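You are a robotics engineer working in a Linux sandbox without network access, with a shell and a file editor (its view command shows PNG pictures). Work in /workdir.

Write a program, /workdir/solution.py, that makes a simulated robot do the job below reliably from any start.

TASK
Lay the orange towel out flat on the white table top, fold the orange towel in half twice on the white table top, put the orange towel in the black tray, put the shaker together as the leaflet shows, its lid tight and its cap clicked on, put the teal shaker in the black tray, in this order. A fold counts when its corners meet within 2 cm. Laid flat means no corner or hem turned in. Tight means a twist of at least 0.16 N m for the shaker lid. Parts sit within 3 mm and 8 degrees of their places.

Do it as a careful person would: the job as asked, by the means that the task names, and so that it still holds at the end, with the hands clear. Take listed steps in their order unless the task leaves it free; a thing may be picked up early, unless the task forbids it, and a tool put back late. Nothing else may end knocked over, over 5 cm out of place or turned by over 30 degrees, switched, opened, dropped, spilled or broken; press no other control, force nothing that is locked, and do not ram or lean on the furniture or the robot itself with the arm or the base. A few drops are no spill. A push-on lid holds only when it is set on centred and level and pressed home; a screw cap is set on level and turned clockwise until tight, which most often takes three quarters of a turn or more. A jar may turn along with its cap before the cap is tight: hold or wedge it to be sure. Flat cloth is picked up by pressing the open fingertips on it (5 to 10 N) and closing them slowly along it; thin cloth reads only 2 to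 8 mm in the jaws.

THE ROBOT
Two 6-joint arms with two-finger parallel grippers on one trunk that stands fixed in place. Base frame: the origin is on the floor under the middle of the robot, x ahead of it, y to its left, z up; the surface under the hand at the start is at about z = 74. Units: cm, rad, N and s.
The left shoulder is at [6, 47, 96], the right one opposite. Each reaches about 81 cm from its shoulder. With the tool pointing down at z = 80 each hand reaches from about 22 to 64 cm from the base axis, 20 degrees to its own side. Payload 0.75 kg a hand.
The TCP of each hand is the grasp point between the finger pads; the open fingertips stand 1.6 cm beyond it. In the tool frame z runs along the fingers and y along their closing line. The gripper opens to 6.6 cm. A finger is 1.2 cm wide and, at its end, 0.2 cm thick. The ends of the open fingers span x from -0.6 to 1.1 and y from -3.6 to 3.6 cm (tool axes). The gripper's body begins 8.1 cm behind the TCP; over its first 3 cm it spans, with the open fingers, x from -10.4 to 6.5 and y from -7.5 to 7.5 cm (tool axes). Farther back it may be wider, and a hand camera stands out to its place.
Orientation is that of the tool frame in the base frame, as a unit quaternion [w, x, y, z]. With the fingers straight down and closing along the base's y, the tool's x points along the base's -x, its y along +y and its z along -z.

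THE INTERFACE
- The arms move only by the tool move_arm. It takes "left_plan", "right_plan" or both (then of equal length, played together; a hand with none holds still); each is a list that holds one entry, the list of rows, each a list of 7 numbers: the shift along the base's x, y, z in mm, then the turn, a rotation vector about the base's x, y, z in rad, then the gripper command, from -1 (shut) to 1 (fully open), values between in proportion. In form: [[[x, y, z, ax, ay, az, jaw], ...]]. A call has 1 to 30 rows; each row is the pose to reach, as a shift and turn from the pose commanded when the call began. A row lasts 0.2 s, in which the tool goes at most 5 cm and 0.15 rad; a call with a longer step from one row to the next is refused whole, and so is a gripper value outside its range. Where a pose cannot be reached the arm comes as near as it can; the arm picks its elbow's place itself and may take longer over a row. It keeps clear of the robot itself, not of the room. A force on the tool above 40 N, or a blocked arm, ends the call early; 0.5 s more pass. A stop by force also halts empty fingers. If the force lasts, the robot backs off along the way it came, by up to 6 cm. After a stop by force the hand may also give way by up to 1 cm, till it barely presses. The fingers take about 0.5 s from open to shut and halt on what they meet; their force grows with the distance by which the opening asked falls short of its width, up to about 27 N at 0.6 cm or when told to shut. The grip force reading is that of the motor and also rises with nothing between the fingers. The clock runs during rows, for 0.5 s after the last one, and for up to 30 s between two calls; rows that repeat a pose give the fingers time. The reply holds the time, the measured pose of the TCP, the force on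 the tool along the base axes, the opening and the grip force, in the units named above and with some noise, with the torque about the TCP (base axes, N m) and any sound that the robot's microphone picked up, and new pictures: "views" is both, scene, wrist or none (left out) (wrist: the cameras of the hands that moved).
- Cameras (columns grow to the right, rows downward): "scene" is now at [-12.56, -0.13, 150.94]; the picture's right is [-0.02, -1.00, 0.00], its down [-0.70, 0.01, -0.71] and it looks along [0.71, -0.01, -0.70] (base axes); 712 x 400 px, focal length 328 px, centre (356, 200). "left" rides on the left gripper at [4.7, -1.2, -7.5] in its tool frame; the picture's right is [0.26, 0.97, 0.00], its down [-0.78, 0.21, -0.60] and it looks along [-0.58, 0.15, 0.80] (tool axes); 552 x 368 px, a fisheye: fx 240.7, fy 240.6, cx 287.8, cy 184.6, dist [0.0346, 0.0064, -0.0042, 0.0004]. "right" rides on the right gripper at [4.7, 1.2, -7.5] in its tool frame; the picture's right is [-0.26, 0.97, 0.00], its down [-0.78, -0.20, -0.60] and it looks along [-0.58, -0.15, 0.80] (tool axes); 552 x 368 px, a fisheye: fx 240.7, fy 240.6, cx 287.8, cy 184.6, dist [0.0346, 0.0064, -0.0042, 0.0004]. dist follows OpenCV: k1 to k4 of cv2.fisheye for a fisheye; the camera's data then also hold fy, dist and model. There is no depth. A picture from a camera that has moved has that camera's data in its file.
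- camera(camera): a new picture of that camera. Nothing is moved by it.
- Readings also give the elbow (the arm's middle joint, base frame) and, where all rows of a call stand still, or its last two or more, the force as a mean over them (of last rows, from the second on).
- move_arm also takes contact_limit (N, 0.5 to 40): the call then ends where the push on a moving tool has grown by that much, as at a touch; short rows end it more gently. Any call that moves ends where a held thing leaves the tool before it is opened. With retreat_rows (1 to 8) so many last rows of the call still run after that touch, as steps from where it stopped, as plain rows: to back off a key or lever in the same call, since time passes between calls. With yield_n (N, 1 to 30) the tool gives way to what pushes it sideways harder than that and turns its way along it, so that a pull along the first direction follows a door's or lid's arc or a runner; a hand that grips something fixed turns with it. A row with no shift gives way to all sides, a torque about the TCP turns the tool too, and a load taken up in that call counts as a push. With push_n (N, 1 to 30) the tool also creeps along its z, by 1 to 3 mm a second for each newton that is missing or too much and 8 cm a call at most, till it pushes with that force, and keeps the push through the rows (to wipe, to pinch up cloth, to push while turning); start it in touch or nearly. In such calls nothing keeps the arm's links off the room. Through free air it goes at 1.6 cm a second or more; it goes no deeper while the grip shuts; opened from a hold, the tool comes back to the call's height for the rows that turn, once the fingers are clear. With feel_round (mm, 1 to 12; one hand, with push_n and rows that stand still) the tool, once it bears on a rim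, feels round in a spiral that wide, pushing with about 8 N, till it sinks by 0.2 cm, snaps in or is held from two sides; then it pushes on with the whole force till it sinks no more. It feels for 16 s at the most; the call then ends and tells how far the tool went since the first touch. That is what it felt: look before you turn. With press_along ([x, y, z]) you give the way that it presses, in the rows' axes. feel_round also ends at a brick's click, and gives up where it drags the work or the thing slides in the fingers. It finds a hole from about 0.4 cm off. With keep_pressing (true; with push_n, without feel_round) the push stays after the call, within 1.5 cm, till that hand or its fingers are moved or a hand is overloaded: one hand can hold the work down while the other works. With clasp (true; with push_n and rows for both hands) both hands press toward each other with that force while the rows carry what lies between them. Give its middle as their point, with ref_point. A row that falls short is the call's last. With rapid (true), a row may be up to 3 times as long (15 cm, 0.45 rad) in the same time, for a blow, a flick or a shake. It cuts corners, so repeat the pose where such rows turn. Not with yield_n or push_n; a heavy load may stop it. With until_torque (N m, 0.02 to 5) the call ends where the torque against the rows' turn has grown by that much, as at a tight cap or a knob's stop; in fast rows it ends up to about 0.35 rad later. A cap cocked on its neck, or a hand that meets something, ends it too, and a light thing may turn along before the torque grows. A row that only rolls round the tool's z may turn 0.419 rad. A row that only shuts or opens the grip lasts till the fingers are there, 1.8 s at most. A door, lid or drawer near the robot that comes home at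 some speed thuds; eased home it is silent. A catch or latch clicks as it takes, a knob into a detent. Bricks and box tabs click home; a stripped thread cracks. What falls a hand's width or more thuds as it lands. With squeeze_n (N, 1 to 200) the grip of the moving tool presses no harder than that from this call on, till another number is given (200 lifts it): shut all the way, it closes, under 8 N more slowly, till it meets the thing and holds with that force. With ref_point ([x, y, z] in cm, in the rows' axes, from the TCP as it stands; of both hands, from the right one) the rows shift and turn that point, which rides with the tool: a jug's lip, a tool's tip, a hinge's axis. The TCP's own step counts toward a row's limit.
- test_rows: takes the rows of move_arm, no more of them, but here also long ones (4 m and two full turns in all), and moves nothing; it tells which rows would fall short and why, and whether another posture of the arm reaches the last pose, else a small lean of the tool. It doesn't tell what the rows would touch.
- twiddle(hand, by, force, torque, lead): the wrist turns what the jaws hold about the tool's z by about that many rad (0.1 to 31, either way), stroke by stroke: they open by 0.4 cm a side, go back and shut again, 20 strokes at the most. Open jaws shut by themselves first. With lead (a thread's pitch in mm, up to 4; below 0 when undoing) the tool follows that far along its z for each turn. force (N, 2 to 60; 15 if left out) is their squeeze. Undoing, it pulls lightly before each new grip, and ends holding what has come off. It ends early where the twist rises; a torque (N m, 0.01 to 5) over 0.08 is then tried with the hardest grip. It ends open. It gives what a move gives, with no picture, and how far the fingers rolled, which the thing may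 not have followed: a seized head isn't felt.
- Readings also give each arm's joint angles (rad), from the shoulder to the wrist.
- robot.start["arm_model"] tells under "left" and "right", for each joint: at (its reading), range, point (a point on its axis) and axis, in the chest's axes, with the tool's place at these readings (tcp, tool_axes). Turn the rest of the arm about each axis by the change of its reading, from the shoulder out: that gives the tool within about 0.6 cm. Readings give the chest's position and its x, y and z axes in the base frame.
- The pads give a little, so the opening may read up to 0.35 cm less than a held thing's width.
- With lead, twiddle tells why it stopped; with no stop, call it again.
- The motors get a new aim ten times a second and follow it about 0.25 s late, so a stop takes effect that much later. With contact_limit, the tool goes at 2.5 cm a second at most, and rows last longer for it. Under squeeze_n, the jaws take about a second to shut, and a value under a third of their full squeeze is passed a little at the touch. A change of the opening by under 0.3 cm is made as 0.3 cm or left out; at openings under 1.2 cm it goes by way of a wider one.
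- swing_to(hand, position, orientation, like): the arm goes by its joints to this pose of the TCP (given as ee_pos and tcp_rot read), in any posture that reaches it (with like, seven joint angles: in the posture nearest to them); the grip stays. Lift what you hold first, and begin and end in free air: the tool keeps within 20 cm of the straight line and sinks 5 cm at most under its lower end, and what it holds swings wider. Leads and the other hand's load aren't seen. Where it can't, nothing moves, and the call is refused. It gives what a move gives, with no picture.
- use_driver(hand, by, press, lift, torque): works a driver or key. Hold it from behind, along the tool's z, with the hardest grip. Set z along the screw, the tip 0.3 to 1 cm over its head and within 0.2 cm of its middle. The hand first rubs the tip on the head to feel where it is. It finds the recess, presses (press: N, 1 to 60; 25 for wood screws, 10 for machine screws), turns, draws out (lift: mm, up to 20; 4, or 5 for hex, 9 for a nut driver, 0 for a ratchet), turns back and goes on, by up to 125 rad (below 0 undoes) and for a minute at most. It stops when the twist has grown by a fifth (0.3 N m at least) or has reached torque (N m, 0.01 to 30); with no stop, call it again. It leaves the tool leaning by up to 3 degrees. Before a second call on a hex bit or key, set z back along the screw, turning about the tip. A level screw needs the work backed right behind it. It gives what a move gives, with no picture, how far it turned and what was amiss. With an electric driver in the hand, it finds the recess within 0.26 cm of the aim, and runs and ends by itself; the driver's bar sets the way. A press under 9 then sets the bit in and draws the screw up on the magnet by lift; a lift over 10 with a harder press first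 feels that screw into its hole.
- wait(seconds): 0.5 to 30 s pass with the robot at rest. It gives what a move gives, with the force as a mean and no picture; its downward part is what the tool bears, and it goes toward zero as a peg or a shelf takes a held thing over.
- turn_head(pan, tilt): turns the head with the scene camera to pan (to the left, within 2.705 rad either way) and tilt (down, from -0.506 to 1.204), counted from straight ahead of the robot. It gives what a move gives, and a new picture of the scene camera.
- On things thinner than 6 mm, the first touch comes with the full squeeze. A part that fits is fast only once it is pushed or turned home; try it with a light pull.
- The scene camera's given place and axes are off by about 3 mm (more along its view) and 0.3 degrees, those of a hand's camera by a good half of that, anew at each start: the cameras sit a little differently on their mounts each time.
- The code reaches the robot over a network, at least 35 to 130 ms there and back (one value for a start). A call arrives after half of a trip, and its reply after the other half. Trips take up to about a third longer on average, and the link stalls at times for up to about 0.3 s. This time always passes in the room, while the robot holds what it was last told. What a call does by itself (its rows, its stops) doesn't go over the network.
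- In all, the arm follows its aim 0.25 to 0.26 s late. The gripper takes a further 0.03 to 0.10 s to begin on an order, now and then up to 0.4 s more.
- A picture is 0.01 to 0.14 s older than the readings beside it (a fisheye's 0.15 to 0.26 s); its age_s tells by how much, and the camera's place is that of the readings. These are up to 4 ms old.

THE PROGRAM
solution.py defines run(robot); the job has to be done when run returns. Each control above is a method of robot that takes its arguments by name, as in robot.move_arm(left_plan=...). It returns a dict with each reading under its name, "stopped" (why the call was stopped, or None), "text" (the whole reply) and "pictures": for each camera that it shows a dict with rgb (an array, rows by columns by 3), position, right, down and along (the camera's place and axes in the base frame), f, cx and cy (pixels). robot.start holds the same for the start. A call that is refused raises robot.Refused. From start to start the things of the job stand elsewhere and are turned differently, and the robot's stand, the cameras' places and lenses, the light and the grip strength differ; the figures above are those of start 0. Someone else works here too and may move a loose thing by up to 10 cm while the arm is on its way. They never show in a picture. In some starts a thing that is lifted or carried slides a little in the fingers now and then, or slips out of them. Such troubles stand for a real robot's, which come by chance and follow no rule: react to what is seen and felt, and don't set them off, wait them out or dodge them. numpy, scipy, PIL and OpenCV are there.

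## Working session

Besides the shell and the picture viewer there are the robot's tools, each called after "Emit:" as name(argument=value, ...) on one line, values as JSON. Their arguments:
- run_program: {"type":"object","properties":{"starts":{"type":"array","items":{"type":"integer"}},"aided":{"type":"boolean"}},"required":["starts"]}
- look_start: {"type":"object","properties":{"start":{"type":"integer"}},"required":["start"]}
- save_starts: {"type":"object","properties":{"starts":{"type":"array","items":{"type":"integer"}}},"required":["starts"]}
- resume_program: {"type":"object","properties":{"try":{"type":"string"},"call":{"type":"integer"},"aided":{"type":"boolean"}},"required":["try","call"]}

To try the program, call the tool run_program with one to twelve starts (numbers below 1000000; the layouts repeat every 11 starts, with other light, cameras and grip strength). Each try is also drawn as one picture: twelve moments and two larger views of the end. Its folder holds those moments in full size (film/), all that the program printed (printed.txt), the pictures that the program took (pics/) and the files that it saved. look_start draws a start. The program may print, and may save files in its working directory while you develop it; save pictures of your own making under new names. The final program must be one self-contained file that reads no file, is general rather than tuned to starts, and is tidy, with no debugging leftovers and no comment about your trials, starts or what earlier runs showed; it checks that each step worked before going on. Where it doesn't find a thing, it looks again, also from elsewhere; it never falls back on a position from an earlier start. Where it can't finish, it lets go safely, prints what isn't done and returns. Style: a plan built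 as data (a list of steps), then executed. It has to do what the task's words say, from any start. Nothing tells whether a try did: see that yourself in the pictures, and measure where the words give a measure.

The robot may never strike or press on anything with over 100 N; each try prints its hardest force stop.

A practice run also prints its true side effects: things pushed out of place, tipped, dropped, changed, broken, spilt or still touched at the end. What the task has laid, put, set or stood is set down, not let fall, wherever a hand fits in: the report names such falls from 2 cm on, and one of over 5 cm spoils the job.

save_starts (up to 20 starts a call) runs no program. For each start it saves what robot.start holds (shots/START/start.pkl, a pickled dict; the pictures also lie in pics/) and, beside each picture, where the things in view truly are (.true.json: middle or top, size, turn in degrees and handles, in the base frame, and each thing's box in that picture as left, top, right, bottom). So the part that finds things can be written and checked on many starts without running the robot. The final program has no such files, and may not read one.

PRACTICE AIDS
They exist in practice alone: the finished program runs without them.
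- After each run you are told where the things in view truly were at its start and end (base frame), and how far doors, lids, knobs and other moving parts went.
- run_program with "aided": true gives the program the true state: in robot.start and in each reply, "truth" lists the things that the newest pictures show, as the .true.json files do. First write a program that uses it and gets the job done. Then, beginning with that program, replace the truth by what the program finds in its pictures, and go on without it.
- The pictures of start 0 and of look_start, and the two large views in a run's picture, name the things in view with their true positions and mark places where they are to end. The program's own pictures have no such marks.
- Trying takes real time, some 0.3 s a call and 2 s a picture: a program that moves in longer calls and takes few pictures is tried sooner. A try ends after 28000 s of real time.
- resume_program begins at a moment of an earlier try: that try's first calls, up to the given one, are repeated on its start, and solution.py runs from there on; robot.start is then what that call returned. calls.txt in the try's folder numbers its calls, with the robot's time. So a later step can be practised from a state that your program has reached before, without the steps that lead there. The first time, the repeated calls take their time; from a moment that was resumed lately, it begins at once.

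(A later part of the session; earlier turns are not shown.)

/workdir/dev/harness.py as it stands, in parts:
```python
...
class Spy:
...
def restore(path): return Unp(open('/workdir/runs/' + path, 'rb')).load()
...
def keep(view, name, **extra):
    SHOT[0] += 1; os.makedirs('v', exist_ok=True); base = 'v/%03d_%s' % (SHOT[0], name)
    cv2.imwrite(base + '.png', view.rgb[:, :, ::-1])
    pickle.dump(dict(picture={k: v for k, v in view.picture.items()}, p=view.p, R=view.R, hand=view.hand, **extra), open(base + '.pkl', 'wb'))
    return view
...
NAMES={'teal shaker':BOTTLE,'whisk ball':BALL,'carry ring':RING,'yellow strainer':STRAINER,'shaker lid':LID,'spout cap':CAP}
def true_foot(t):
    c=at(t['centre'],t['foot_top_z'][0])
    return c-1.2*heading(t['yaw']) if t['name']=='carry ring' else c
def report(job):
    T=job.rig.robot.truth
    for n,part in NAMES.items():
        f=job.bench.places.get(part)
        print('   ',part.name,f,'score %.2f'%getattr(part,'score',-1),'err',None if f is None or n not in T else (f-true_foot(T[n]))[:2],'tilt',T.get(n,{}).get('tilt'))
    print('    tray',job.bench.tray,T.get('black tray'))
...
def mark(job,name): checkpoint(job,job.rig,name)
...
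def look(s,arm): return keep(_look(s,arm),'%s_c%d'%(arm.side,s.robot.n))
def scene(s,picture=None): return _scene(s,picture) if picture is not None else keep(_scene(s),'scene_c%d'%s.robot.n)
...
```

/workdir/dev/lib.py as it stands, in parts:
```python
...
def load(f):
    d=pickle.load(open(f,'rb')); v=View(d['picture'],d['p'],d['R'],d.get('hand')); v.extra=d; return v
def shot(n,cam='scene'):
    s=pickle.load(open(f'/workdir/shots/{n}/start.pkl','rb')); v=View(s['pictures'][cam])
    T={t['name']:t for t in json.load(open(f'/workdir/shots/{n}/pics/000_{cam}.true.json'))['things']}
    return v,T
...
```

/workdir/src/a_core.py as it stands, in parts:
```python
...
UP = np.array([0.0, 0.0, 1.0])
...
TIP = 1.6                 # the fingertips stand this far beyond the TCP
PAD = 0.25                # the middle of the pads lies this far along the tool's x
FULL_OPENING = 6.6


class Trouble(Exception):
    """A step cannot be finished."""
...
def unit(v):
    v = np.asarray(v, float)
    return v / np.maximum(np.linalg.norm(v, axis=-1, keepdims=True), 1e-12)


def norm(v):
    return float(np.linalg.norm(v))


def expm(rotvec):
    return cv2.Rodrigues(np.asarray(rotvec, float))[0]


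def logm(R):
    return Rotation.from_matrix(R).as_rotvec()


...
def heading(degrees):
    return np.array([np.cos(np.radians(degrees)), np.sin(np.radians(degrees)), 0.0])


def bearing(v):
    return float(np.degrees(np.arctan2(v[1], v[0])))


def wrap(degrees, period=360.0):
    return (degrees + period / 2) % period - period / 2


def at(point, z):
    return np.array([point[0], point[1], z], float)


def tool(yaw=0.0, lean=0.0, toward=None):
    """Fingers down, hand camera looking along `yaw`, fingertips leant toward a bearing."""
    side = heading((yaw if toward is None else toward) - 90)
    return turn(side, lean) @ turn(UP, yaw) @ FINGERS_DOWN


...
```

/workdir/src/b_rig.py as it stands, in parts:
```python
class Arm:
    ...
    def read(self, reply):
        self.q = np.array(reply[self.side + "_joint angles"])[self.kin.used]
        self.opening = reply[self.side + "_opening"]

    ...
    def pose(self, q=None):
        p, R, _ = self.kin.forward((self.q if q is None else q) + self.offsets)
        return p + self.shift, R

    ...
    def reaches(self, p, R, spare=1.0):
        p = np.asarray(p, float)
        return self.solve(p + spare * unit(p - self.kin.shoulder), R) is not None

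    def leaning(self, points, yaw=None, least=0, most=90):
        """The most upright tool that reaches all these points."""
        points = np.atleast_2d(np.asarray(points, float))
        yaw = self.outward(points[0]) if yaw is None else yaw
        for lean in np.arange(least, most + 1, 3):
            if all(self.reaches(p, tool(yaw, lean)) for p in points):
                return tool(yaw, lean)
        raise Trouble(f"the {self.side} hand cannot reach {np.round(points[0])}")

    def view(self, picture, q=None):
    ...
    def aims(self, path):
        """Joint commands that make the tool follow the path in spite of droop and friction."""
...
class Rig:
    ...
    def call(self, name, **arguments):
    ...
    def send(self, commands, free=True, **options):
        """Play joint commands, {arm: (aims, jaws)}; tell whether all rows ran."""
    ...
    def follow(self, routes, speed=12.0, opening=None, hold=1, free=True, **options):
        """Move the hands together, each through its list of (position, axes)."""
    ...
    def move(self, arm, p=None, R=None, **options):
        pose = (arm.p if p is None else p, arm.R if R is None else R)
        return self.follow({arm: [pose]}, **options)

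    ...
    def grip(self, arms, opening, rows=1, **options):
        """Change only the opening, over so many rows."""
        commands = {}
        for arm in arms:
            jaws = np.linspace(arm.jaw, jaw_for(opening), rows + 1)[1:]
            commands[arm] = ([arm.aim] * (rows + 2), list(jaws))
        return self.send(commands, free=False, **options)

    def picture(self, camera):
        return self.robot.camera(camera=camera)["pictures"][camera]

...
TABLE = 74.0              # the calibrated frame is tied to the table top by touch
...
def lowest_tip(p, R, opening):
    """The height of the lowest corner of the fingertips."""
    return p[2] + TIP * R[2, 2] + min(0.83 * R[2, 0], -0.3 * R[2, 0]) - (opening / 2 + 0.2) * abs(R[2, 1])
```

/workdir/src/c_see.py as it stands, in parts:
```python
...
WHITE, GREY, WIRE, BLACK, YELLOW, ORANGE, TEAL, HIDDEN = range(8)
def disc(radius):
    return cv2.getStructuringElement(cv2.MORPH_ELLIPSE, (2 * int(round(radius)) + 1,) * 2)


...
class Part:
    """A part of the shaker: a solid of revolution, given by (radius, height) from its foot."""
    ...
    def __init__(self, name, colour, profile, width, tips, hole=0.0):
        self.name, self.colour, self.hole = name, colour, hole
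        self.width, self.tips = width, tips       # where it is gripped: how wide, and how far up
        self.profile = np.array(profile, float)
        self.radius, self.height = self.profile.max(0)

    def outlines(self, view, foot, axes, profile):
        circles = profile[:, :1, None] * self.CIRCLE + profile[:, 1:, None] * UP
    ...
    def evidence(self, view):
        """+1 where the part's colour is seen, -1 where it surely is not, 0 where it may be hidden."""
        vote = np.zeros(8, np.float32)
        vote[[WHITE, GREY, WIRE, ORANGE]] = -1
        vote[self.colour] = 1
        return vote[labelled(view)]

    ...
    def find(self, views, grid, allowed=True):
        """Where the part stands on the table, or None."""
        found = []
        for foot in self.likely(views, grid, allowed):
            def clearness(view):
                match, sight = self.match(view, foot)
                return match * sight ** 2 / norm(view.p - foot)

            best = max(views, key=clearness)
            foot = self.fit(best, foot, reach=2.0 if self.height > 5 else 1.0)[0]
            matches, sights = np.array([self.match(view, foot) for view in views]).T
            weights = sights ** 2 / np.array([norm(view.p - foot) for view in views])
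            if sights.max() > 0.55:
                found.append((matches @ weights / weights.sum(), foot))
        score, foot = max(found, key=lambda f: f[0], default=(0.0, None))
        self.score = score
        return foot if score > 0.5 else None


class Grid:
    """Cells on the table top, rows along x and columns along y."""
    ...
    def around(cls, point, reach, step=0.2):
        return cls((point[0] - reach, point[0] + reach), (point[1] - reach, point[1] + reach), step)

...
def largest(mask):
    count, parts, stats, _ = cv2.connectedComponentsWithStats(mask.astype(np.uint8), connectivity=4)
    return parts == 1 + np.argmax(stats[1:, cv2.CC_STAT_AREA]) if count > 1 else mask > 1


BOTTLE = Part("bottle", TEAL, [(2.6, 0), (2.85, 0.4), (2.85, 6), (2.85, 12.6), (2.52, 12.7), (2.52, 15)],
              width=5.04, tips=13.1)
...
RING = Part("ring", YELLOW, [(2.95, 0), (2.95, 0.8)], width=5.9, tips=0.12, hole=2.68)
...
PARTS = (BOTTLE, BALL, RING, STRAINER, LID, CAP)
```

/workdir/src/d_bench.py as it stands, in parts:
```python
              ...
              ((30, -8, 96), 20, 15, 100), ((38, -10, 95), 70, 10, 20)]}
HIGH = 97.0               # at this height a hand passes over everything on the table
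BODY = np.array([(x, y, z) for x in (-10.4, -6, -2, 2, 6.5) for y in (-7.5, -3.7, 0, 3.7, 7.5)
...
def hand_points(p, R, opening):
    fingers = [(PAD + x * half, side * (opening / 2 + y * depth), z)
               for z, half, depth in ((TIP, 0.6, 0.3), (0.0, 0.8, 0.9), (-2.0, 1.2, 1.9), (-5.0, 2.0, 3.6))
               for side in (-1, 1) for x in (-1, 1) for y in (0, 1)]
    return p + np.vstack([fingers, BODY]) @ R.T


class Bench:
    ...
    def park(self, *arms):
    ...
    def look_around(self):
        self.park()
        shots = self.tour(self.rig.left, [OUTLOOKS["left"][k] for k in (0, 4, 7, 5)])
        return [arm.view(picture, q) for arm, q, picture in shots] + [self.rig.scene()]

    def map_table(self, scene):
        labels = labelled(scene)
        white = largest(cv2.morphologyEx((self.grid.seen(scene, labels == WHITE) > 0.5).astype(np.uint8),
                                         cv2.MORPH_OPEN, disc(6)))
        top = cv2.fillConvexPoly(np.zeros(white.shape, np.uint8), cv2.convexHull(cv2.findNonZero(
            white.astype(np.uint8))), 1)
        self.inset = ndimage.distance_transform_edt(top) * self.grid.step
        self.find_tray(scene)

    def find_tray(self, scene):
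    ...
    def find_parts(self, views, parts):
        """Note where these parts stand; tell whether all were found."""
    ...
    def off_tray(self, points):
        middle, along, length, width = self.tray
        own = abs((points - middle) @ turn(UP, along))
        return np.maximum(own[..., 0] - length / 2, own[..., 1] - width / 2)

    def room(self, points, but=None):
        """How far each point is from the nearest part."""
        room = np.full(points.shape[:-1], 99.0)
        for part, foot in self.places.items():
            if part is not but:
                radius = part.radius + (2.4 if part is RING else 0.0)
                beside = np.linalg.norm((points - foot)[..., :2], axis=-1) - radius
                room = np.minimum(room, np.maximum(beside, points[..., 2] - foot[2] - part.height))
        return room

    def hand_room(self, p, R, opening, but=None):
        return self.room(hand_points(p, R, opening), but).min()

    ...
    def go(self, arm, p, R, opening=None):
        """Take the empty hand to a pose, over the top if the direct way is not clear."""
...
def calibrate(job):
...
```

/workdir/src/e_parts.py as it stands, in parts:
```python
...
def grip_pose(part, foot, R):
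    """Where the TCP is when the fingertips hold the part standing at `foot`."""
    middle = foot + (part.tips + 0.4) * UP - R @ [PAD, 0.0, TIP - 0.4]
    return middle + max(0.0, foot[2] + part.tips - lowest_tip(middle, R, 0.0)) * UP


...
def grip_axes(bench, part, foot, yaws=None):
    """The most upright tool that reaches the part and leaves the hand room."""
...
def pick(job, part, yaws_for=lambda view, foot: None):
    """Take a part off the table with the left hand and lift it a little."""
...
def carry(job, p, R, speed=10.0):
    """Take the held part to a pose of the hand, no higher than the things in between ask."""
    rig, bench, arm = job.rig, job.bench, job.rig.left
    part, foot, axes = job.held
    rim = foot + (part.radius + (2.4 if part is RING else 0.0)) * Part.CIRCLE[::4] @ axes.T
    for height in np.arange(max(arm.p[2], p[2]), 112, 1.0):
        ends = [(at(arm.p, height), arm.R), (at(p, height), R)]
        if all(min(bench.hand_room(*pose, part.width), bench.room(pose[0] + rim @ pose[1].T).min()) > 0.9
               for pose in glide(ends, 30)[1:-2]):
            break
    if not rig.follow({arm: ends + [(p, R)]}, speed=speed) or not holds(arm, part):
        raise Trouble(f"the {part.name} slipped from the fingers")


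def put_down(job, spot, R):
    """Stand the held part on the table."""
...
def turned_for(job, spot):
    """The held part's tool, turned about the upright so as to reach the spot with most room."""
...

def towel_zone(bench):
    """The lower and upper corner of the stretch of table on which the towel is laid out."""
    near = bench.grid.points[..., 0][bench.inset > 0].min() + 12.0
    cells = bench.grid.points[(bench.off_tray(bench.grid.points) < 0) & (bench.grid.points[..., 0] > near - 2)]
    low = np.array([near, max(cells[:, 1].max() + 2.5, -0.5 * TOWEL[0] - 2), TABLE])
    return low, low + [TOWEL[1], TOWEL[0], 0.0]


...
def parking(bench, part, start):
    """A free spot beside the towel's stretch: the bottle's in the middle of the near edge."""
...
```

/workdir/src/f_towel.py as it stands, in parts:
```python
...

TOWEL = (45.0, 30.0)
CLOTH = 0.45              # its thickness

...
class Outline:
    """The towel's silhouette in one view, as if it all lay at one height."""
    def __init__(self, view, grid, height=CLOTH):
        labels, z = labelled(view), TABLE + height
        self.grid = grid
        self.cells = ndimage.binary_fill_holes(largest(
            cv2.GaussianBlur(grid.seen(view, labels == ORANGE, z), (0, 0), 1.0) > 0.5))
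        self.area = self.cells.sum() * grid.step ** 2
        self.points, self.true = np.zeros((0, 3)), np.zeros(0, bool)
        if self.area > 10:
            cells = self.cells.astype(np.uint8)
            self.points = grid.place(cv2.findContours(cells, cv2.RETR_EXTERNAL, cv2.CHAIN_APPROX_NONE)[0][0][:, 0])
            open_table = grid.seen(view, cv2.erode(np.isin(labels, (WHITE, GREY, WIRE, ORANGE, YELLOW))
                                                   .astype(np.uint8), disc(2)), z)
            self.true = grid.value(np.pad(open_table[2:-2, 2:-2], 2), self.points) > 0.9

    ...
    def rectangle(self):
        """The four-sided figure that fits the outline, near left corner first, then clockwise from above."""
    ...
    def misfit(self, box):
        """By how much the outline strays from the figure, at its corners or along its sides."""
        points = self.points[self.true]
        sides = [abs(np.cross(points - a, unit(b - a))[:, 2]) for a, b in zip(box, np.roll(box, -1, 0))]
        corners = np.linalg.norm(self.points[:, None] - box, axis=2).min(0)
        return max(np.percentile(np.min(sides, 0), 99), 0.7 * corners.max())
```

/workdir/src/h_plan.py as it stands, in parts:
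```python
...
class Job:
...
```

View /workdir/tmp/m.png

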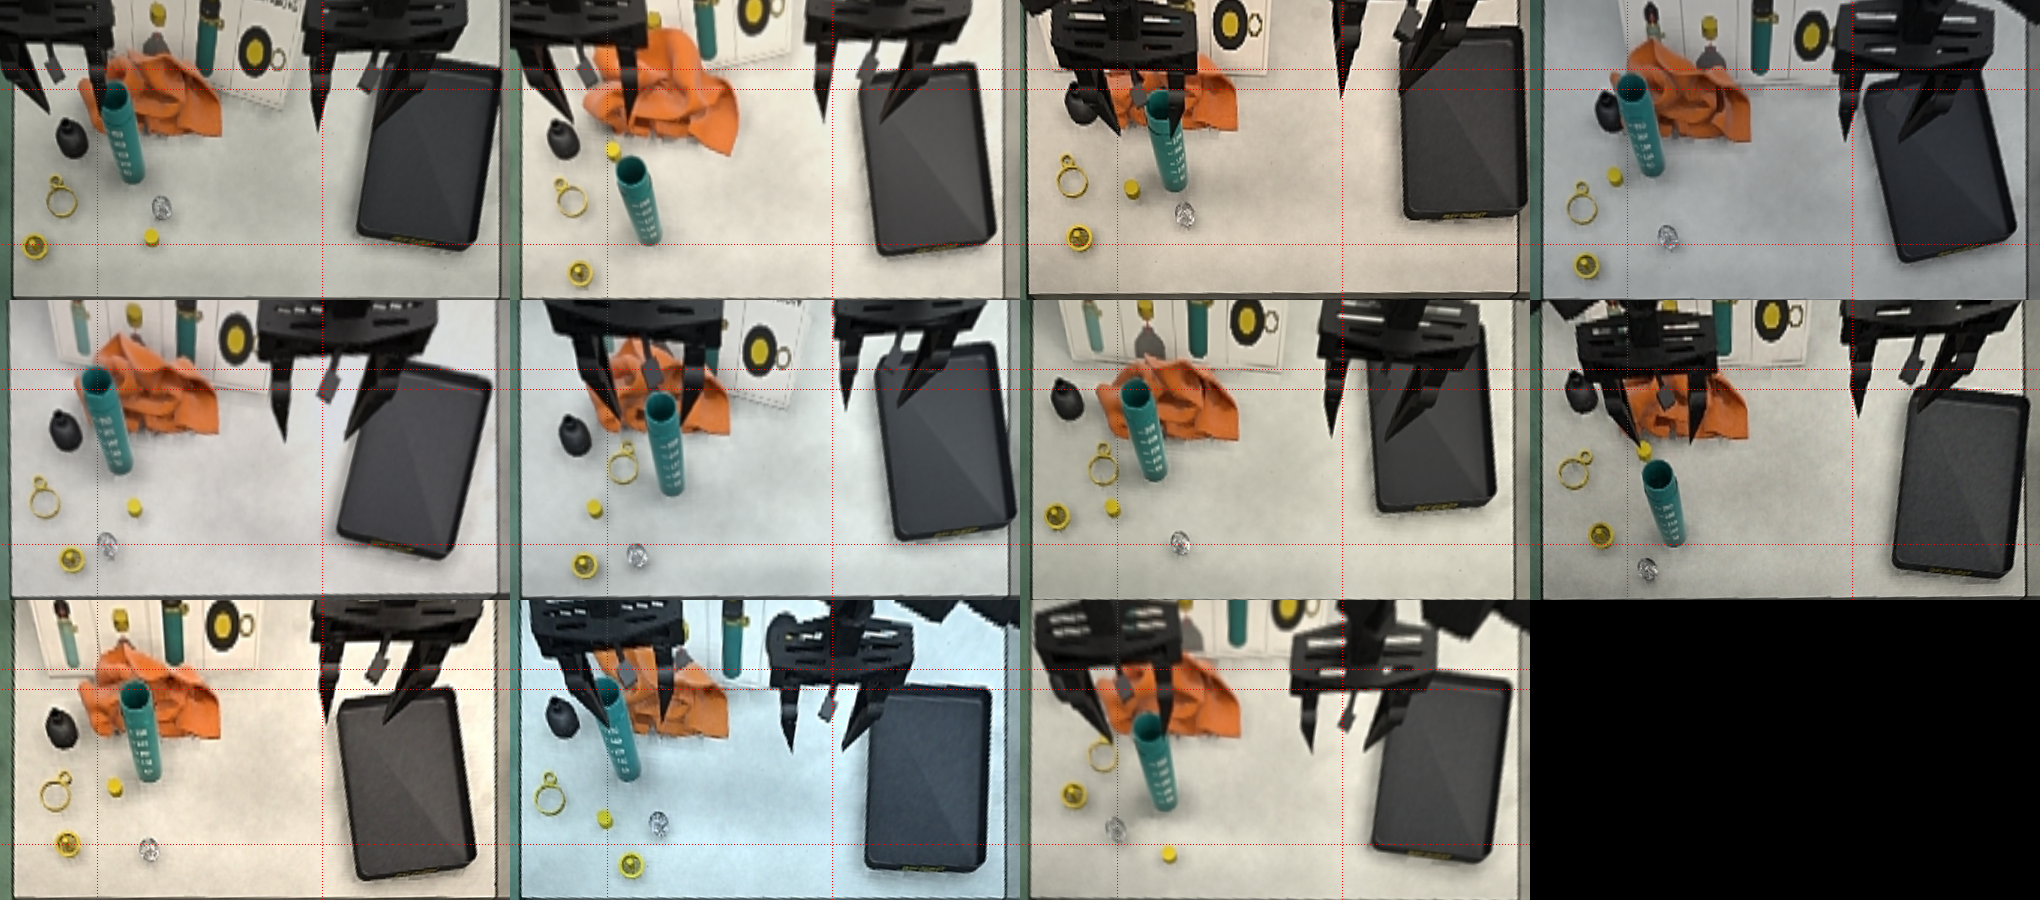

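```bash
cd /workdir
python3 - <<'E'
import re
def sub(f,a,b,c=1):
    s=open(f).read(); assert s.count(a)>=1,(f,a); open(f,'w').write(s.replace(a,b) if c==0 else s.replace(a,b,c))
sub('src/b_rig.py','''    def leaning(self, points, yaw=None, least=0, most=90):
        """The most upright tool that reaches all these points."""
        points = np.atleast_2d(np.asarray(points, float))
        yaw = self.outward(points[0]) if yaw is None else yaw
        for lean in np.arange(least, most + 1, 3):
            if all(self.reaches(p, tool(yaw, lean)) for p in points):
                return tool(yaw, lean)
        raise Trouble(f"the {self.side} hand cannot reach {np.round(points[0])}")
''','''    def touching(self, point, yaw=None):
        """The most upright pose that has the fingertips at this point."""
        outward = self.outward(point)
        for lean in range(0, 91, 3):
            R = tool(outward if yaw is None else yaw, lean, outward)
            if self.reaches(point - R @ TIPS, R):
                return point - R @ TIPS, R
        raise Trouble(f"the {self.side} hand cannot reach {np.round(point)}")

    @property
    def tips(self):
        return self.p + self.R @ TIPS
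''')
sub('src/a_core.py','FULL_OPENING = 6.6\n','TIPS = np.array([PAD, 0.0, TIP])\nFULL_OPENING = 6.6\n')
sub('src/d_bench.py','''        self.inset = ndimage.distance_transform_edt(top) * self.grid.step
        self.find_tray(scene)
''','''        top &= np.roll(top, 4, axis=0)        # the camera also sees the top's front face
        self.inset = ndimage.distance_transform_edt(top) * self.grid.step
        self.find_tray(scene)
''')
sub('src/d_bench.py','''    def room(self, points, but=None):''','''    def zone(self):
        """The near right corner of the stretch of table on which the towel is laid out."""
        points = self.grid.points
        near = points[..., 0][self.inset > 0].min() + 3.8
        tray = points[(self.off_tray(points) < 0) & (points[..., 0] < near + TOWEL[1] + 2)]
        return np.array([near, max(tray[:, 1].max() + 3.0, -0.5 * TOWEL[0] - 3), TABLE])

    def off_zone(self, points):
        low = self.zone()
        return np.maximum(low - points, points - low - [TOWEL[1], TOWEL[0], 0.0])[..., :2].max(-1)

    def room(self, points, but=None):''')
sub('src/d_bench.py','''                radius = part.radius + (2.4 if part is RING else 0.0)
                beside = np.linalg.norm((points - foot)[..., :2], axis=-1) - radius
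''','''                beside = np.linalg.norm((points - foot)[..., :2], axis=-1) - part.extent
''')
sub('src/d_bench.py','HIGH = 97.0 ','TOWEL = (45.0, 30.0)\nHIGH = 97.0 ')
sub('src/c_see.py','''        self.radius, self.height = self.profile.max(0)
''','''        self.radius, self.height = self.profile.max(0)
        self.extent = self.radius + (2.4 if hole else 0.0)      # the ring has an eye on its side
''')
sub('src/c_see.py','''        vote[[WHITE, GREY, WIRE, ORANGE]] = -1
''','''        vote[[WHITE, ORANGE] if self.colour == TEAL else [WHITE, GREY, WIRE, ORANGE]] = -1
''')
sub('src/c_see.py','return foot if score > 0.5 else None','return foot if score > 0.44 else None')
s=open('src/e_parts.py').read()
s=s.replace("(part.radius + (2.4 if part is RING else 0.0)) * Part.CIRCLE","part.extent * Part.CIRCLE")
s=s[:s.index('def towel_zone')]+'''def parking(bench, part):
    """A free spot beside the towel's stretch: the bottle's far out, the others' clear of the bottle."""
    points = bench.grid.points
    reach = np.linalg.norm((points - bench.rig.left.kin.shoulder)[..., :2], axis=-1)
    room = bench.room(points, but=part) - part.extent
    beside = bench.off_zone(points) - part.extent
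    fits = np.minimum(bench.inset - part.extent - 0.8, beside - 3.0)
    cost = 30 * np.maximum(-fits, 0) + 10 * np.maximum(reach - 56.0, 0) + 30 * np.maximum(1.0 - room, 0)
    if part is BOTTLE:
        cost += 3 * np.maximum(9.0 - beside, 0) + np.maximum(2.5 - room, 0) ** 2 - 0.1 * points[..., 0]
    else:
        cost += np.maximum(4.0 - room, 0) ** 2 + 0.3 * np.maximum(6.0 - beside, 0) + 0.08 * points[..., 0]
        if BOTTLE in bench.places:
            cost += 10 * np.maximum(12.5 - np.linalg.norm(points - bench.places[BOTTLE], axis=-1), 0)
    return points[np.unravel_index(np.argmin(cost), cost.shape)]


def in_the_way(bench):
    return [part for part, foot in bench.places.items()
            if bench.off_zone(foot) < part.radius + (7.0 if part is BOTTLE else 2.3)]


def make_room(job):
    """Stand the parts of the shaker clear of the stretch that the towel needs, the bottle as late as may be."""
    bench = job.bench

    def blocked(part):
        foot = bench.places[part]
        R = grip_axes(bench, part, foot)
        return bench.hand_room(grip_pose(part, foot, R), R, FULL_OPENING, but=part) < 1.0

    for _ in range(3):
        if len(bench.places) < len(PARTS):
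            bench.find_parts(bench.look_around(), PARTS)
    for _ in range(len(PARTS) + 2):
        if in_the_way(bench):
            part = min(in_the_way(bench), key=lambda p: (blocked(p), p is BOTTLE, -p.extent))
            pick(job, part)
            spot = parking(bench, part)
            put_down(job, spot, turned_for(job, spot))
    if len(bench.places) < len(PARTS):
        bench.find_parts(bench.look_around(), PARTS)
'''
open('src/e_parts.py','w').write(s)
sub('src/f_towel.py','TOWEL = (45.0, 30.0)\nCLOTH = 0.45              # its thickness','CLOTH = 0.45              # the thickness of the towel')
sub('src/f_towel.py','''        self.cells = ndimage.binary_fill_holes(largest(
            cv2.GaussianBlur(grid.seen(view, labels == ORANGE, z), (0, 0), 1.0) > 0.5))
''','''        orange = (grid.seen(view, labels == ORANGE, z) > 0.5).astype(np.uint8)
        warmth = cv2.GaussianBlur(grid.seen(view, view.rgb @ [1.0, 0.0, -1.0], z), (0, 0), 1.0)
        warmer = 2 * warmth > cv2.dilate(warmth, disc(5)) + cv2.erode(warmth, disc(5))
        self.cells = ndimage.binary_fill_holes(largest(
            cv2.erode(orange, disc(1)) | cv2.dilate(orange, disc(2)) & warmer))
''')
sub('src/f_towel.py','''.astype(np.uint8), disc(2)), z)''','''.astype(np.uint8), disc(3)), z)''')
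sub('src/f_towel.py','np.percentile(np.min(sides, 0), 99)','np.percentile(np.min(sides, 0), 98)')
E
cat > src/g_cloth.py <<'E'


# ---------------------------------------------------------------- handling the towel

WORK = Grid((22, 80), (-60, 42), 0.2)


class Pinch:
    """How a hand takes hold of cloth: where its fingertips meet, and from which opening.

    At an edge one finger rests on the cloth; the hand shifts by `pin` as it closes,
    so that this finger stays put while the other sweeps the hem up.
    """

    def __init__(self, spot, R, opening, pin):
        self.spot, self.R, self.opening, self.pin = spot, R, opening, pin

    def start(self):
        """The TCP when the open fingertips just touch the table."""
        p = self.spot - self.pin - self.R @ TIPS
        return p + (TABLE - lowest_tip(p, self.R, self.opening)) * UP

    def fits(self, bench, arm):
        points = hand_points(self.start(), self.R, self.opening)
        return (all(arm.reaches(self.start() + up * UP, self.R, 0.6) for up in (-0.6, 7.0))
                and bench.room(points).min() > 0.5 and bench.off_tray(points[points[:, 2] < TABLE + 4]).min() > 0.2)


def corner_pinch(bench, arm, corner):
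    """The best way for this hand to take the corner, with its cost; None if there is none."""
    options = []
    for off in range(-180, 180, 15):
        yaw = bearing(corner.inward) + off
        swing = abs(wrap(yaw - arm.outward(corner.point)))
        closing = heading(yaw + 90) * np.sign(heading(yaw + 90) @ corner.inward)
        edgewise = min(1.0, 1.42 * closing @ corner.inward)
        for lean in range(0, 37, 4) if swing < 40 else (0,) * (swing < 110):
            pinch = Pinch(corner.point + (1.8 + 0.7 * edgewise) * corner.inward, tool(yaw, lean),
                          5.5 - 1.9 * edgewise, 1.2 * edgewise * closing)
            if pinch.fits(bench, arm):
                options.append((0.01 * lean + 0.002 * swing + 0.001 * abs(off) + 0.3 * (off % 45 > 0)
                                + 0.2 * edgewise, pinch))
                break
    return min(options, key=lambda option: option[0], default=None)


def has_cloth(arm):
    return 0.1 < arm.opening < 3.0


def hover(job, pinches):
    """Bring the open hands over their pinches and give what their cameras see."""
    for arm, pinch in pinches.items():
        job.bench.go(arm, pinch.start() + 6 * UP, pinch.R, opening=FULL_OPENING)
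    return {arm: job.rig.look(arm) for arm in pinches}


def corner_near(view, point, inward, height=CLOTH):
    """The corner that a close view shows at about this place, or None."""
    corners = [corner for corner in Outline(view, Grid.around(point, 11), height).corners()
               if corner.inward @ inward > 0.8 and norm(corner.point - point) < 2.5]
    return min(corners, key=lambda corner: corner.flaw, default=None)


def pinch_up(job, pinches):
    """Press the open fingertips on the cloth, close them slowly and lift; tell whether all hands hold it."""
    rig = job.rig
    for arm, pinch in pinches.items():
        rig.move(arm, pinch.start() + 1.5 * UP, pinch.R, opening=pinch.opening)
    rig.follow({arm: [(pinch.start() + 1.5 * UP, pinch.R)] for arm, pinch in pinches.items()})
    rig.follow({arm: [(pinch.start() - 0.6 * UP, pinch.R)] for arm, pinch in pinches.items()}, speed=2, free=False)
    shifts = np.minimum(1, (np.arange(12) + 1.5) / 10)
    rig.send({arm: (arm.aims([(pinch.start() - 0.6 * UP + shift * pinch.pin, pinch.R, None) for shift in shifts]),
                    list(np.linspace(arm.jaw, -1, 11)[1:])) for arm, pinch in pinches.items()},
             free=False, squeeze_n=200)
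    rig.follow({arm: [(arm.p + 2.5 * UP, arm.R)] for arm in pinches}, speed=5)
    return all(has_cloth(arm) for arm in pinches)


def let_go(job, arms, opening=4.5):
    job.rig.grip(arms, opening, rows=6)
    job.rig.follow({arm: [(arm.p + 5 * UP, arm.R)] for arm in arms}, speed=5)


def tow(job, routes, speed=8.0):
    """Move hands that hold cloth."""
    if not job.rig.follow(routes, speed=speed) or not all(has_cloth(arm) for arm in routes):
        raise Trouble("the towel slipped from the fingers")


def survey(job, height=CLOTH):
    """The towel's outline with both hands out of the picture."""
    job.bench.park()
    return Outline(job.rig.scene(), WORK, height)


def take_corners(job, corners):
    """Pinch a corner with each of these hands, aiming anew from close by."""
    bench = job.bench
    views = hover(job, {arm: corner_pinch(bench, arm, corner)[1] for arm, corner in corners.items()})
    pinches = {}
    for arm, corner in corners.items():
        seen = corner_near(views[arm], corner.point, corner.inward)
        option = seen and corner_pinch(bench, arm, seen)
        if not option:
            raise Trouble("a corner of the towel is not where it was seen")
        pinches[arm] = option[1]
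    if not pinch_up(job, pinches):
        raise Trouble("a corner of the towel was missed")


# ---------------------------------------------------------------- spreading the towel

def zone_point(bench, x, y, z):
    """A point counted from the middle of the near edge of the towel's stretch."""
    return bench.zone() + [x, TOWEL[0] / 2 + y, z]


def draw_out(job, arm):
    """Hang the towel from the held corner, then trail it over the table so that it opens like a kite."""
    bench, side = job.bench, arm.sign
    lift = [arm.tips + 12 * UP + 4 * side * heading(90), zone_point(bench, 20, 11 * side, 44),
            [44.0, 6 * side, TABLE + 57], [44.0, -8 * side, TABLE + 57]]
    tow(job, {arm: [arm.touching(np.array(point)) for point in lift]}, speed=10)
    job.rig.call("wait", seconds=1.5)
    trail = [[44.0, -8 * side, TABLE + 53], [44.5, 2 * side, TABLE + 48], zone_point(bench, 17, 29 * side, 22.5)]
    tow(job, {arm: [arm.touching(np.array(point)) for point in trail]})


def true_corners(outline):
    return sorted((corner for corner in outline.corners() if corner.flaw < 1.1), key=lambda corner: corner.flaw)


def set_corner_down(job, arm, x):
    tow(job, {arm: [arm.touching(zone_point(job.bench, x, 19 * arm.sign, z)) for z in (10, 1.5)]})
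    let_go(job, [arm])


def pair_from_kite(job, arm):
    """With the towel trailing from one hand, get both hands to the ends of a long hem; tell whether they are."""
    bench, other, side = job.bench, job.rig.other(arm), arm.sign
    corners = [corner for corner in true_corners(Outline(job.rig.scene(), WORK))
               if norm((corner.point - arm.tips)[:2]) > 6]
    tail = zone_point(bench, 0, 29 * side, 0)[1] - 37 * side
    for corner in corners:
        if 5 < (corner.point[1] - tail) * side < 19 and corner_pinch(bench, other, corner):
            take_corners(job, {other: corner})
            return True
    ahead = [corner for corner in corners if (corner.point[1] - tail) * side >= 19]
    near_side = ahead and ahead[0].point[0] < arm.tips[0]
    set_corner_down(job, arm, 28 if near_side or not ahead else 4)
    corners = true_corners(survey(job))
    pair = {other: [c for c in corners if (c.point[1] - tail) * side <= 5],
            arm: [c for c in corners for seen in ahead if norm(c.point - seen.point) < 5]}
    if not all(found and corner_pinch(bench, hand, found[0]) for hand, found in pair.items()):
        return False
    take_corners(job, {hand: found[0] for hand, found in pair.items()})
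    return True


def abreast(job, x, span, z):
    return {arm: arm.touching(zone_point(job.bench, x, arm.sign * span / 2, z)) for arm in job.rig.arms}


def tow_abreast(job, places, span, speed=8.0):
    poses = [abreast(job, x, span, z) for x, z in places]
    tow(job, {arm: [pose[arm] for pose in poses] for arm in job.rig.arms}, speed)


def stretch(job):
    """Lift the towel by two corners and part the hands until it is taut; give their distance."""
    left, right = job.rig.arms
    tow(job, {arm: [arm.touching(at(arm.tips, max(arm.tips[2], TABLE + 10)))] for arm in job.rig.arms})
    apart = norm(left.tips - right.tips)
    for span in (27.0, 29.5, 32.0, 41.0, 43.0, 45.0):
        if span > apart - 3 or span > 40:
            tow_abreast(job, [(22, 31.5)], span)
            apart = norm(left.tips - right.tips)
            if apart < span - 0.9:
                break
    return apart


def lay(job, span):
    """Touch the lower hem down at the far side and bring the held one forward over it."""
    tow_abreast(job, [(31.0, 31.5)], span, speed=7)
    job.rig.call("wait", seconds=1.5)
    tow_abreast(job, [(30.2, 29.0), (23.0, 25.5), (12.9, 15.9), (3.9, 2.9), (2.4, 1.0)], span)
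    let_go(job, job.rig.arms)


def sides(box):
    return np.linalg.norm(box - np.roll(box, -1, 0), axis=1)


def lies_as(outline, depth, length, within):
    """Whether the outline is a clean oblong of this size."""
    box = outline.rectangle()
    return box is not None and outline.misfit(box) < within and abs(sides(box) - [depth, length] * 2).max() < within


def is_flat(job):
    outline = survey(job)
    return lies_as(outline, TOWEL[1], TOWEL[0], 1.0) and job.bench.off_zone(outline.rectangle()).max() < 3.5


def spread(job):
    """One go at laying the towel flat: by a long hem if its ends lie ready, else by way of the kite."""
    bench, (left, right) = job.bench, job.rig.arms
    corners = true_corners(survey(job))
    hems = [(a, b) for a in corners for b in corners
            if abs(norm(a.point - b.point) - TOWEL[0]) < 2.5 and a.point[1] > b.point[1] + 25
            and corner_pinch(bench, left, a) and corner_pinch(bench, right, b)]
    if hems:
        take_corners(job, dict(zip((left, right), min(hems, key=lambda hem: hem[0].point[0] + hem[1].point[0]))))
    else:
        options = [(corner.flaw + option[0] + 0.3 * (arm is left), arm, corner) for arm in (left, right)
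                   for corner in corners for option in [corner_pinch(bench, arm, corner)] if option]
        if not options:
            raise Trouble("no corner of the towel lies free")
        _, arm, corner = min(options, key=lambda option: option[0])
        take_corners(job, {arm: corner})
        draw_out(job, arm)
        if not pair_from_kite(job, arm):
            raise Trouble("no long hem of the towel came free")
    span = stretch(job)
    if not TOWEL[0] - 5.5 < span < TOWEL[0] - 0.5:
        raise Trouble("the hands do not hold the ends of a long hem")
    lay(job, span - 0.3)


# ---------------------------------------------------------------- folding the towel

def page_turn(arm, start, end, yaw):
    """A half circle for the fingertips, so that the cloth rolls over without dragging what lies below."""
    radius, R0, R1 = norm((end - start)[:2]) / 2, arm.R, arm.touching(end, yaw)[1]
    route = []
    for angle in (25, 45, 65, 90, 115, 135, 150, 165, 180):
        c, s, _ = heading(angle)
        point = at((start + end) / 2 - c * (end - start) / 2, end[2] + (TABLE + radius - end[2]) * s)
        R = expm(min(1, angle / 135) * logm(R1 @ R0.T)) @ R0
        route.append((point - R @ TIPS, R) if arm.reaches(point - R @ TIPS, R) else arm.touching(point, yaw))
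    return route


def turn_over(job, routes):
    tow(job, {arm: route[:-3] for arm, route in routes.items()}, speed=7)
    tow(job, {arm: route[-3:] for arm, route in routes.items()}, speed=5)
    let_go(job, list(routes))


SKEW = 0.9


def fold_lengthwise(job):
    """Both hands take the near corners and lay them on the far ones."""
    left, right = job.rig.arms
    box = survey(job).rectangle()
    ahead, across = unit(box[1] + box[2] - box[0] - box[3]), unit(box[0] + box[1] - box[2] - box[3])
    near, far = {left: box[0], right: box[3]}, {left: box[1], right: box[2]}

    def pinches():
        return {arm: Pinch(corner + 2.0 * ahead - 1.5 * arm.sign * across, tool(bearing(ahead) - 90 * arm.sign),
                           3.6, 1.2 * ahead) for arm, corner in near.items()}

    for arm, view in hover(job, pinches()).items():
        seen = corner_near(view, near[arm], unit(ahead - arm.sign * across))
        if seen is None:
            raise Trouble("a corner of the towel is not where it was seen")
        print('near', arm.side, near[arm], seen.point)
        near[arm] = seen.point
    if not pinch_up(job, pinches()):
        raise Trouble("a corner of the towel was missed")
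    turn_over(job, {arm: page_turn(arm, pinch.spot, far[arm] - 2.0 * ahead + (SKEW - 1.5 * arm.sign) * across + UP,
                                   bearing(ahead) - 90 * arm.sign) for arm, pinch in pinches().items()})


def is_strip(job):
    return lies_as(survey(job, 2 * CLOTH), TOWEL[1] / 2 + 0.2, TOWEL[0], 1.2)


def end_pinch(job, box, depth, opening, lean, height):
    """Take the right end of the folded towel in the middle, aiming anew from close by."""
    arm = job.rig.right
    across = unit(box[0] + box[1] - box[2] - box[3])
    ahead = np.cross(across, UP)

    def pinch(corner):
        return {arm: Pinch(corner - 7.5 * ahead + depth * across, tool(bearing(ahead), lean, bearing(across)),
                           opening, 0.57 * depth * across)}

    seen = corner_near(hover(job, pinch(box[2]))[arm], box[2], unit(across - ahead), height)
    print('end', box[2], seen and seen.point)
    if not pinch_up(job, pinch(box[2])):
        raise Trouble("the end of the towel was missed")
    return ahead, across


def fold_crosswise(job):
    """The right hand takes the strip's end, draws the other end within its reach, and lays the one on the other."""
    rig, arm = job.rig, job.rig.right
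    box = survey(job, 2 * CLOTH).rectangle()
    ahead, across = end_pinch(job, box, 2.1, 4.0, 8, 2 * CLOTH)
    start = at(arm.tips, TABLE)
    tow(job, {arm: [arm.touching(start - back * across + up * UP, bearing(ahead))
                    for back, up in ((1, 6), (7, 10), (18, 12))]}, speed=6)
    corners = Outline(rig.scene(), WORK, 2 * CLOTH).corners()
    far = max((c for c in corners if c.inward @ unit(-across - ahead) > 0.8), key=lambda c: c.point[1], default=None)
    if far is None:
        raise Trouble("the left end of the towel is not to be seen")
    across = -max(far.hems, key=lambda hem: abs(hem[1]))
    ahead = np.cross(across, UP)
    print('far', far.point, across, far.flaw)
    end = far.point - 8.0 * ahead - 3.4 * across + 1.6 * UP
    turn_over(job, {arm: page_turn(arm, end - 39 * across, end, bearing(ahead))[1:]})


def is_folded(job):
    return lies_as(survey(job, 3 * CLOTH), TOWEL[1] / 2 + 1.0, TOWEL[0] / 2, 1.6)


def stow_towel(job):
    """Lift the folded towel by its last fold and lay it in the near half of the tray."""
    rig, bench, arm = job.rig, job.bench, job.rig.right
    box = survey(job, 3 * CLOTH).rectangle()
    bench.find_tray(rig.scene())
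    ahead, across = end_pinch(job, box, 2.8, 6.0, 12, 3 * CLOTH)
    start = at(arm.tips, TABLE)
    tow(job, {arm: [arm.touching(start + over * across + up * UP, bearing(ahead))
                    for over, up in ((1, 8), (5, 17), (7, 27))]}, speed=6)
    middle, along, length, _ = bench.tray
    spine = middle - (length / 2 - 6.0) * heading(along)

    def over_tray(places):
        return {arm: [arm.touching(spine + out * heading(along) + up * UP, along + 90) for out, up in places]}

    tow(job, over_tray([(20, 27)]), speed=10)
    rig.call("wait", seconds=1.5)
    tow(job, over_tray([(19.5, 22), (14, 18), (5.5, 10), (0, 2.2)]), speed=6)
    let_go(job, [arm], 5.5)
E
cat > dev/x6.py <<'E'
def tw(job, tag):
    rig=job.rig; keep(_scene(rig), tag + '_scene'); t = rig.robot.truth['orange towel']; c=np.array(t['own_corners'])
    print('>>',tag, 'c%d'%rig.robot.n, t['own_corners'], t['lies_open'], t['top_z'], 'open', rig.left.opening, rig.right.opening, 'sides', np.linalg.norm((c-np.roll(c,-1,0))[:,:2],axis=1)); return c
def traced(name):
    f=globals()[name]
    def g(job,*a,**k):
        r=f(job,*a,**k); print(name,'->',r if np.isscalar(r) else ''); tw(job,name); return r
    globals()[name]=g
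for n in ('draw_out','pair_from_kite','stretch','pinch_up'): traced(n)
_tc=true_corners
def true_corners(o):
    print('   corners',[(c.point[:2].round(1).tolist(),round(bearing(c.inward)),round(c.flaw,2)) for c in o.corners()]); return _tc(o)
_la=lies_as
def lies_as(o,*a):
    b=o.rectangle(); print('   box',b[:,:2].round(1).tolist(),sides(b),'misfit %.2f'%o.misfit(b),'area',o.area); return _la(o,*a)
def towel(job, first=0):
    for k,(do,check) in enumerate([(spread,is_flat),(fold_lengthwise,is_strip),(fold_crosswise,is_folded),(stow_towel,lambda j:j.bench.park())]):
        if k<first: continue
        do(job); print('CHECK',do.__name__,check(job)); tw(job,do.__name__); mark(job,do.__name__)
def run(robot):
    job = Job(Spy(robot))
    calibrate(job); report(job); mark(job,'cal')
    print('zone',job.bench.zone(),[p.name for p in in_the_way(job.bench)])
    make_room(job); job.bench.park(); tw(job,'room'); report(job); mark(job,'room')
    towel(job)
E
python3 dev/build.py dev/x6.py
cat > tmp/o.py <<'E'
exec(open('/workdir/dev/lib.py').read())
exec(open('/workdir/dev/harness.py').read())
f=sorted(glob.glob('/workdir/runs/019_start4/v/*free_scene.pkl'))
for ff,h in ((f[0],1),(f[1],2),(sorted(glob.glob('/workdir/runs/021_start4/v/*free_scene.pkl'))[0],3)):
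    v=load(ff); o=Outline(v,WORK,h*CLOTH); box=o.rectangle(); print(box[:,:2].tolist(),sides(box),o.area,o.misfit(box),[(c.point[:2],round(c.flaw,2)) for c in o.corners()])
job,n=restore('013_start4/ck_cal.pkl'); b=job.bench
b.inset=ndimage.distance_transform_edt((b.inset>0)&np.roll(b.inset>0,4,axis=0))*.25
P=b.grid.points[b.inset>0]; print(P.min(0),P.max(0))
for k in range(11):
    v,T=shot(k); t=T['black tray']; b.tray=(at(t.get('top') or t['centre'],74),wrap(t['yaw']+90,180),35,23.3)
    b.places={}
    for kk in (k,k+11):
        if kk<20:
            for cam in ('scene','left','right'):
                for nme,t in shot(kk,cam)[1].items():
                    if nme in NAMES: b.places[NAMES[nme]]=true_foot(t)
    print(k,'zone',b.zone()[:2],{p.name:f[:2].round(0).tolist() for p,f in b.places.items()})
    def blocked(part):
        foot = b.places[part]; R = grip_axes(b, part, foot)
        return b.hand_room(grip_pose(part, foot, R), R, FULL_OPENING, but=part) < 1.0
    for _ in range(8):
        if in_the_way(b):
            part = min(in_the_way(b), key=lambda p: (blocked(p), p is BOTTLE, -p.extent)); bl=blocked(part)
            del b.places[part]; s=parking(b,part); print('     ',part.name,bl,s[:2],'room %.1f'%(b.room(s)-part.extent)); b.places[part]=s
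E
python3 tmp/o.py
```

```text
1621 lines
[[36.53381718111011, 23.79409621693517], [65.3791158569021, 22.0378337608055], [63.51924328421453, -22.333046188008566], [33.93644550124003, -20.661404977417938]] [28.9  44.41 29.63 44.53] 1277.2000000000003 0.43181169768659133 [(array([ 34.13, -20.49]), np.float64(0.45)), (array([ 63.01, -22.33]), np.float64(0.5)), (array([65.24, 22.07]), np.float64(0.43)), (array([36.2 , 23.91]), np.float64(0.79))]
[[50.848727037827786, 22.26552266586962], [65.6322843625764, 21.872003454916953], [62.722377120463214, -22.54643871845507], [47.568144199001175, -21.176893549651027]] [14.79 44.51 15.22 43.57] 669.5200000000001 0.7472633227358341 [(array([ 47.25, -20.98]), np.float64(0.49)), (array([ 62.34, -22.2 ]), np.float64(0.47)), (array([64.87, 21.87]), np.float64(0.55)), (array([51.34, 22.37]), np.float64(0.71))]
[[48.61903849615585, 0.3081770488038167], [64.17962094903085, 0.607407888927949], [63.63624752258581, -22.26071541551096], [46.83515647405452, -20.605542829976976]] [15.56 22.87 16.88 20.99] 359.5200000000001 0.8068548557100472 [(array([ 47.2, -20.6]), np.float64(0.89)), (array([ 64.48, -22.11]), np.float64(1.21)), (array([63.06,  0.29]), np.float64(1.79)), (array([48.64,  0.11]), np.float64(0.4))]
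[ 25.5 -57.5  74. ] [69.75 39.75 74.  ]
0 zone [ 29.3 -25.5] {'bottle': [50.0, 16.0], 'ball': [41.0, 10.0], 'strainer': [34.0, 35.0], 'ring': [43.0, 30.0], 'lid': [55.0, 28.0], 'cap': [36.0, 12.0]}
      ball False [28.  27.5] room 5.0
      cap False [34.25 24.25] room 3.7
      bottle False [60.75 35.25] room 3.9
1 zone [ 29.3  -25.25] {'bottle': [38.0, 14.0], 'ball': [45.0, 16.0], 'strainer': [29.0, 28.0], 'ring': [44.0, 29.0], 'lid': [55.0, 31.0], 'cap': [53.0, 21.0]}
      cap False [27.75 35.5 ] room 4.1
      bottle False [60.75 36.25] room 2.0
      ball False [35.   36.75] room 4.0
2 zone [ 29.3 -25.5] {'bottle': [47.0, 10.0], 'ball': [39.0, 8.0], 'strainer': [35.0, 29.0], 'ring': [46.0, 31.0], 'lid': [61.0, 28.0], 'cap': [44.0, 19.0]}
      cap False [27.5 31.5] room 3.9
      bottle False [60.75 36.25] room 2.1
      ball False [32.25 37.  ] room 3.9
3 zone [ 29.3  -21.75] {'bottle': [52.0, 18.0], 'ball': [36.0, 14.0], 'strainer': [31.0, 30.0], 'ring': [42.0, 32.0], 'lid': [61.0, 26.0], 'cap': [48.0, 25.0]}
      lid False [53.75 36.  ] room 4.0
      ball False [33.75 37.  ] room 2.7
      bottle False [61.   36.25] room 1.4
      cap False [27.75 36.5 ] room 2.7
4 zone [ 29.3  -21.75] {'bottle': [51.0, 18.0], 'ball': [34.0, 20.0], 'strainer': [31.0, 27.0], 'ring': [43.0, 33.0], 'lid': [56.0, 28.0], 'cap': [41.0, 15.0]}
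      lid False [29.5  35.75] room 3.2
      strainer False [54.  36.5] room 3.9
      ball False [33.   28.25] room 3.4
      cap False [59.5  30.75] room 4.0
      bottle False [60.75 36.25] room 1.4
5 zone [ 29.3 -25.5] {'bottle': [47.0, 10.0], 'ball': [32.0, 16.0], 'strainer': [30.0, 27.0], 'ring': [50.0, 19.0], 'lid': [55.0, 28.0], 'cap': [41.0, 25.0]}
      ring False [45.  33.5] room 2.9
      ball False [28.25 35.  ] room 4.1
      bottle False [60.75 35.25] room 3.1
6 zone [ 29.3  -25.25] {'bottle': [51.0, 15.0], 'ball': [35.0, 10.0], 'strainer': [41.0, 34.0], 'ring': [50.0, 25.0], 'lid': [64.0, 32.0], 'cap': [42.0, 23.0]}
      ball False [28.   27.75] room 9.8
      cap False [27.75 35.25] room 4.2
      bottle False [56.5  36.25] room 2.4
7 zone [ 29.3 -25.5] {'bottle': [38.0, 13.0], 'ball': [30.0, 18.0], 'strainer': [37.0, 28.0], 'ring': [50.0, 33.0], 'lid': [65.0, 31.0], 'cap': [54.0, 19.0]}
      ball False [28.  27.5] room 4.4
      cap False [27.75 35.  ] room 4.2
      bottle False [59.25 36.25] room 1.9
8 zone [ 29.3 -22. ] {'bottle': [50.0, 12.0], 'ball': [33.0, 12.0], 'strainer': [35.0, 28.0], 'ring': [45.0, 31.0], 'lid': [57.0, 30.0], 'cap': [46.0, 19.0]}
      ball False [28.25 33.75] room 4.0
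      cap False [34.5 37.5] room 4.0
      bottle False [60.75 36.25] room 1.8
9 zone [ 29.3 -25.5] {'bottle': [50.0, 18.0], 'ball': [38.0, 12.0], 'strainer': [30.0, 17.0], 'ring': [44.0, 34.0], 'lid': [59.0, 31.0], 'cap': [40.0, 22.0]}
      strainer False [28.75 28.25] room 8.2
      ball False [28.25 36.75] room 4.1
      cap False [36.25 26.25] room 3.8
      bottle False [53.75 36.25] room 1.9
10 zone [ 29.3  -24.75] {'bottle': [44.0, 13.0], 'ball': [37.0, 22.0], 'strainer': [44.0, 31.0], 'ring': [52.0, 25.0], 'lid': [66.0, 32.0], 'cap': [33.0, 12.0]}
      ring False [31.75 32.25] room 4.1
      ball False [49.5  37.25] room 3.9
      cap False [40.75 37.5 ] room 3.6
      bottle False [58.75 36.25] room 2.4
```

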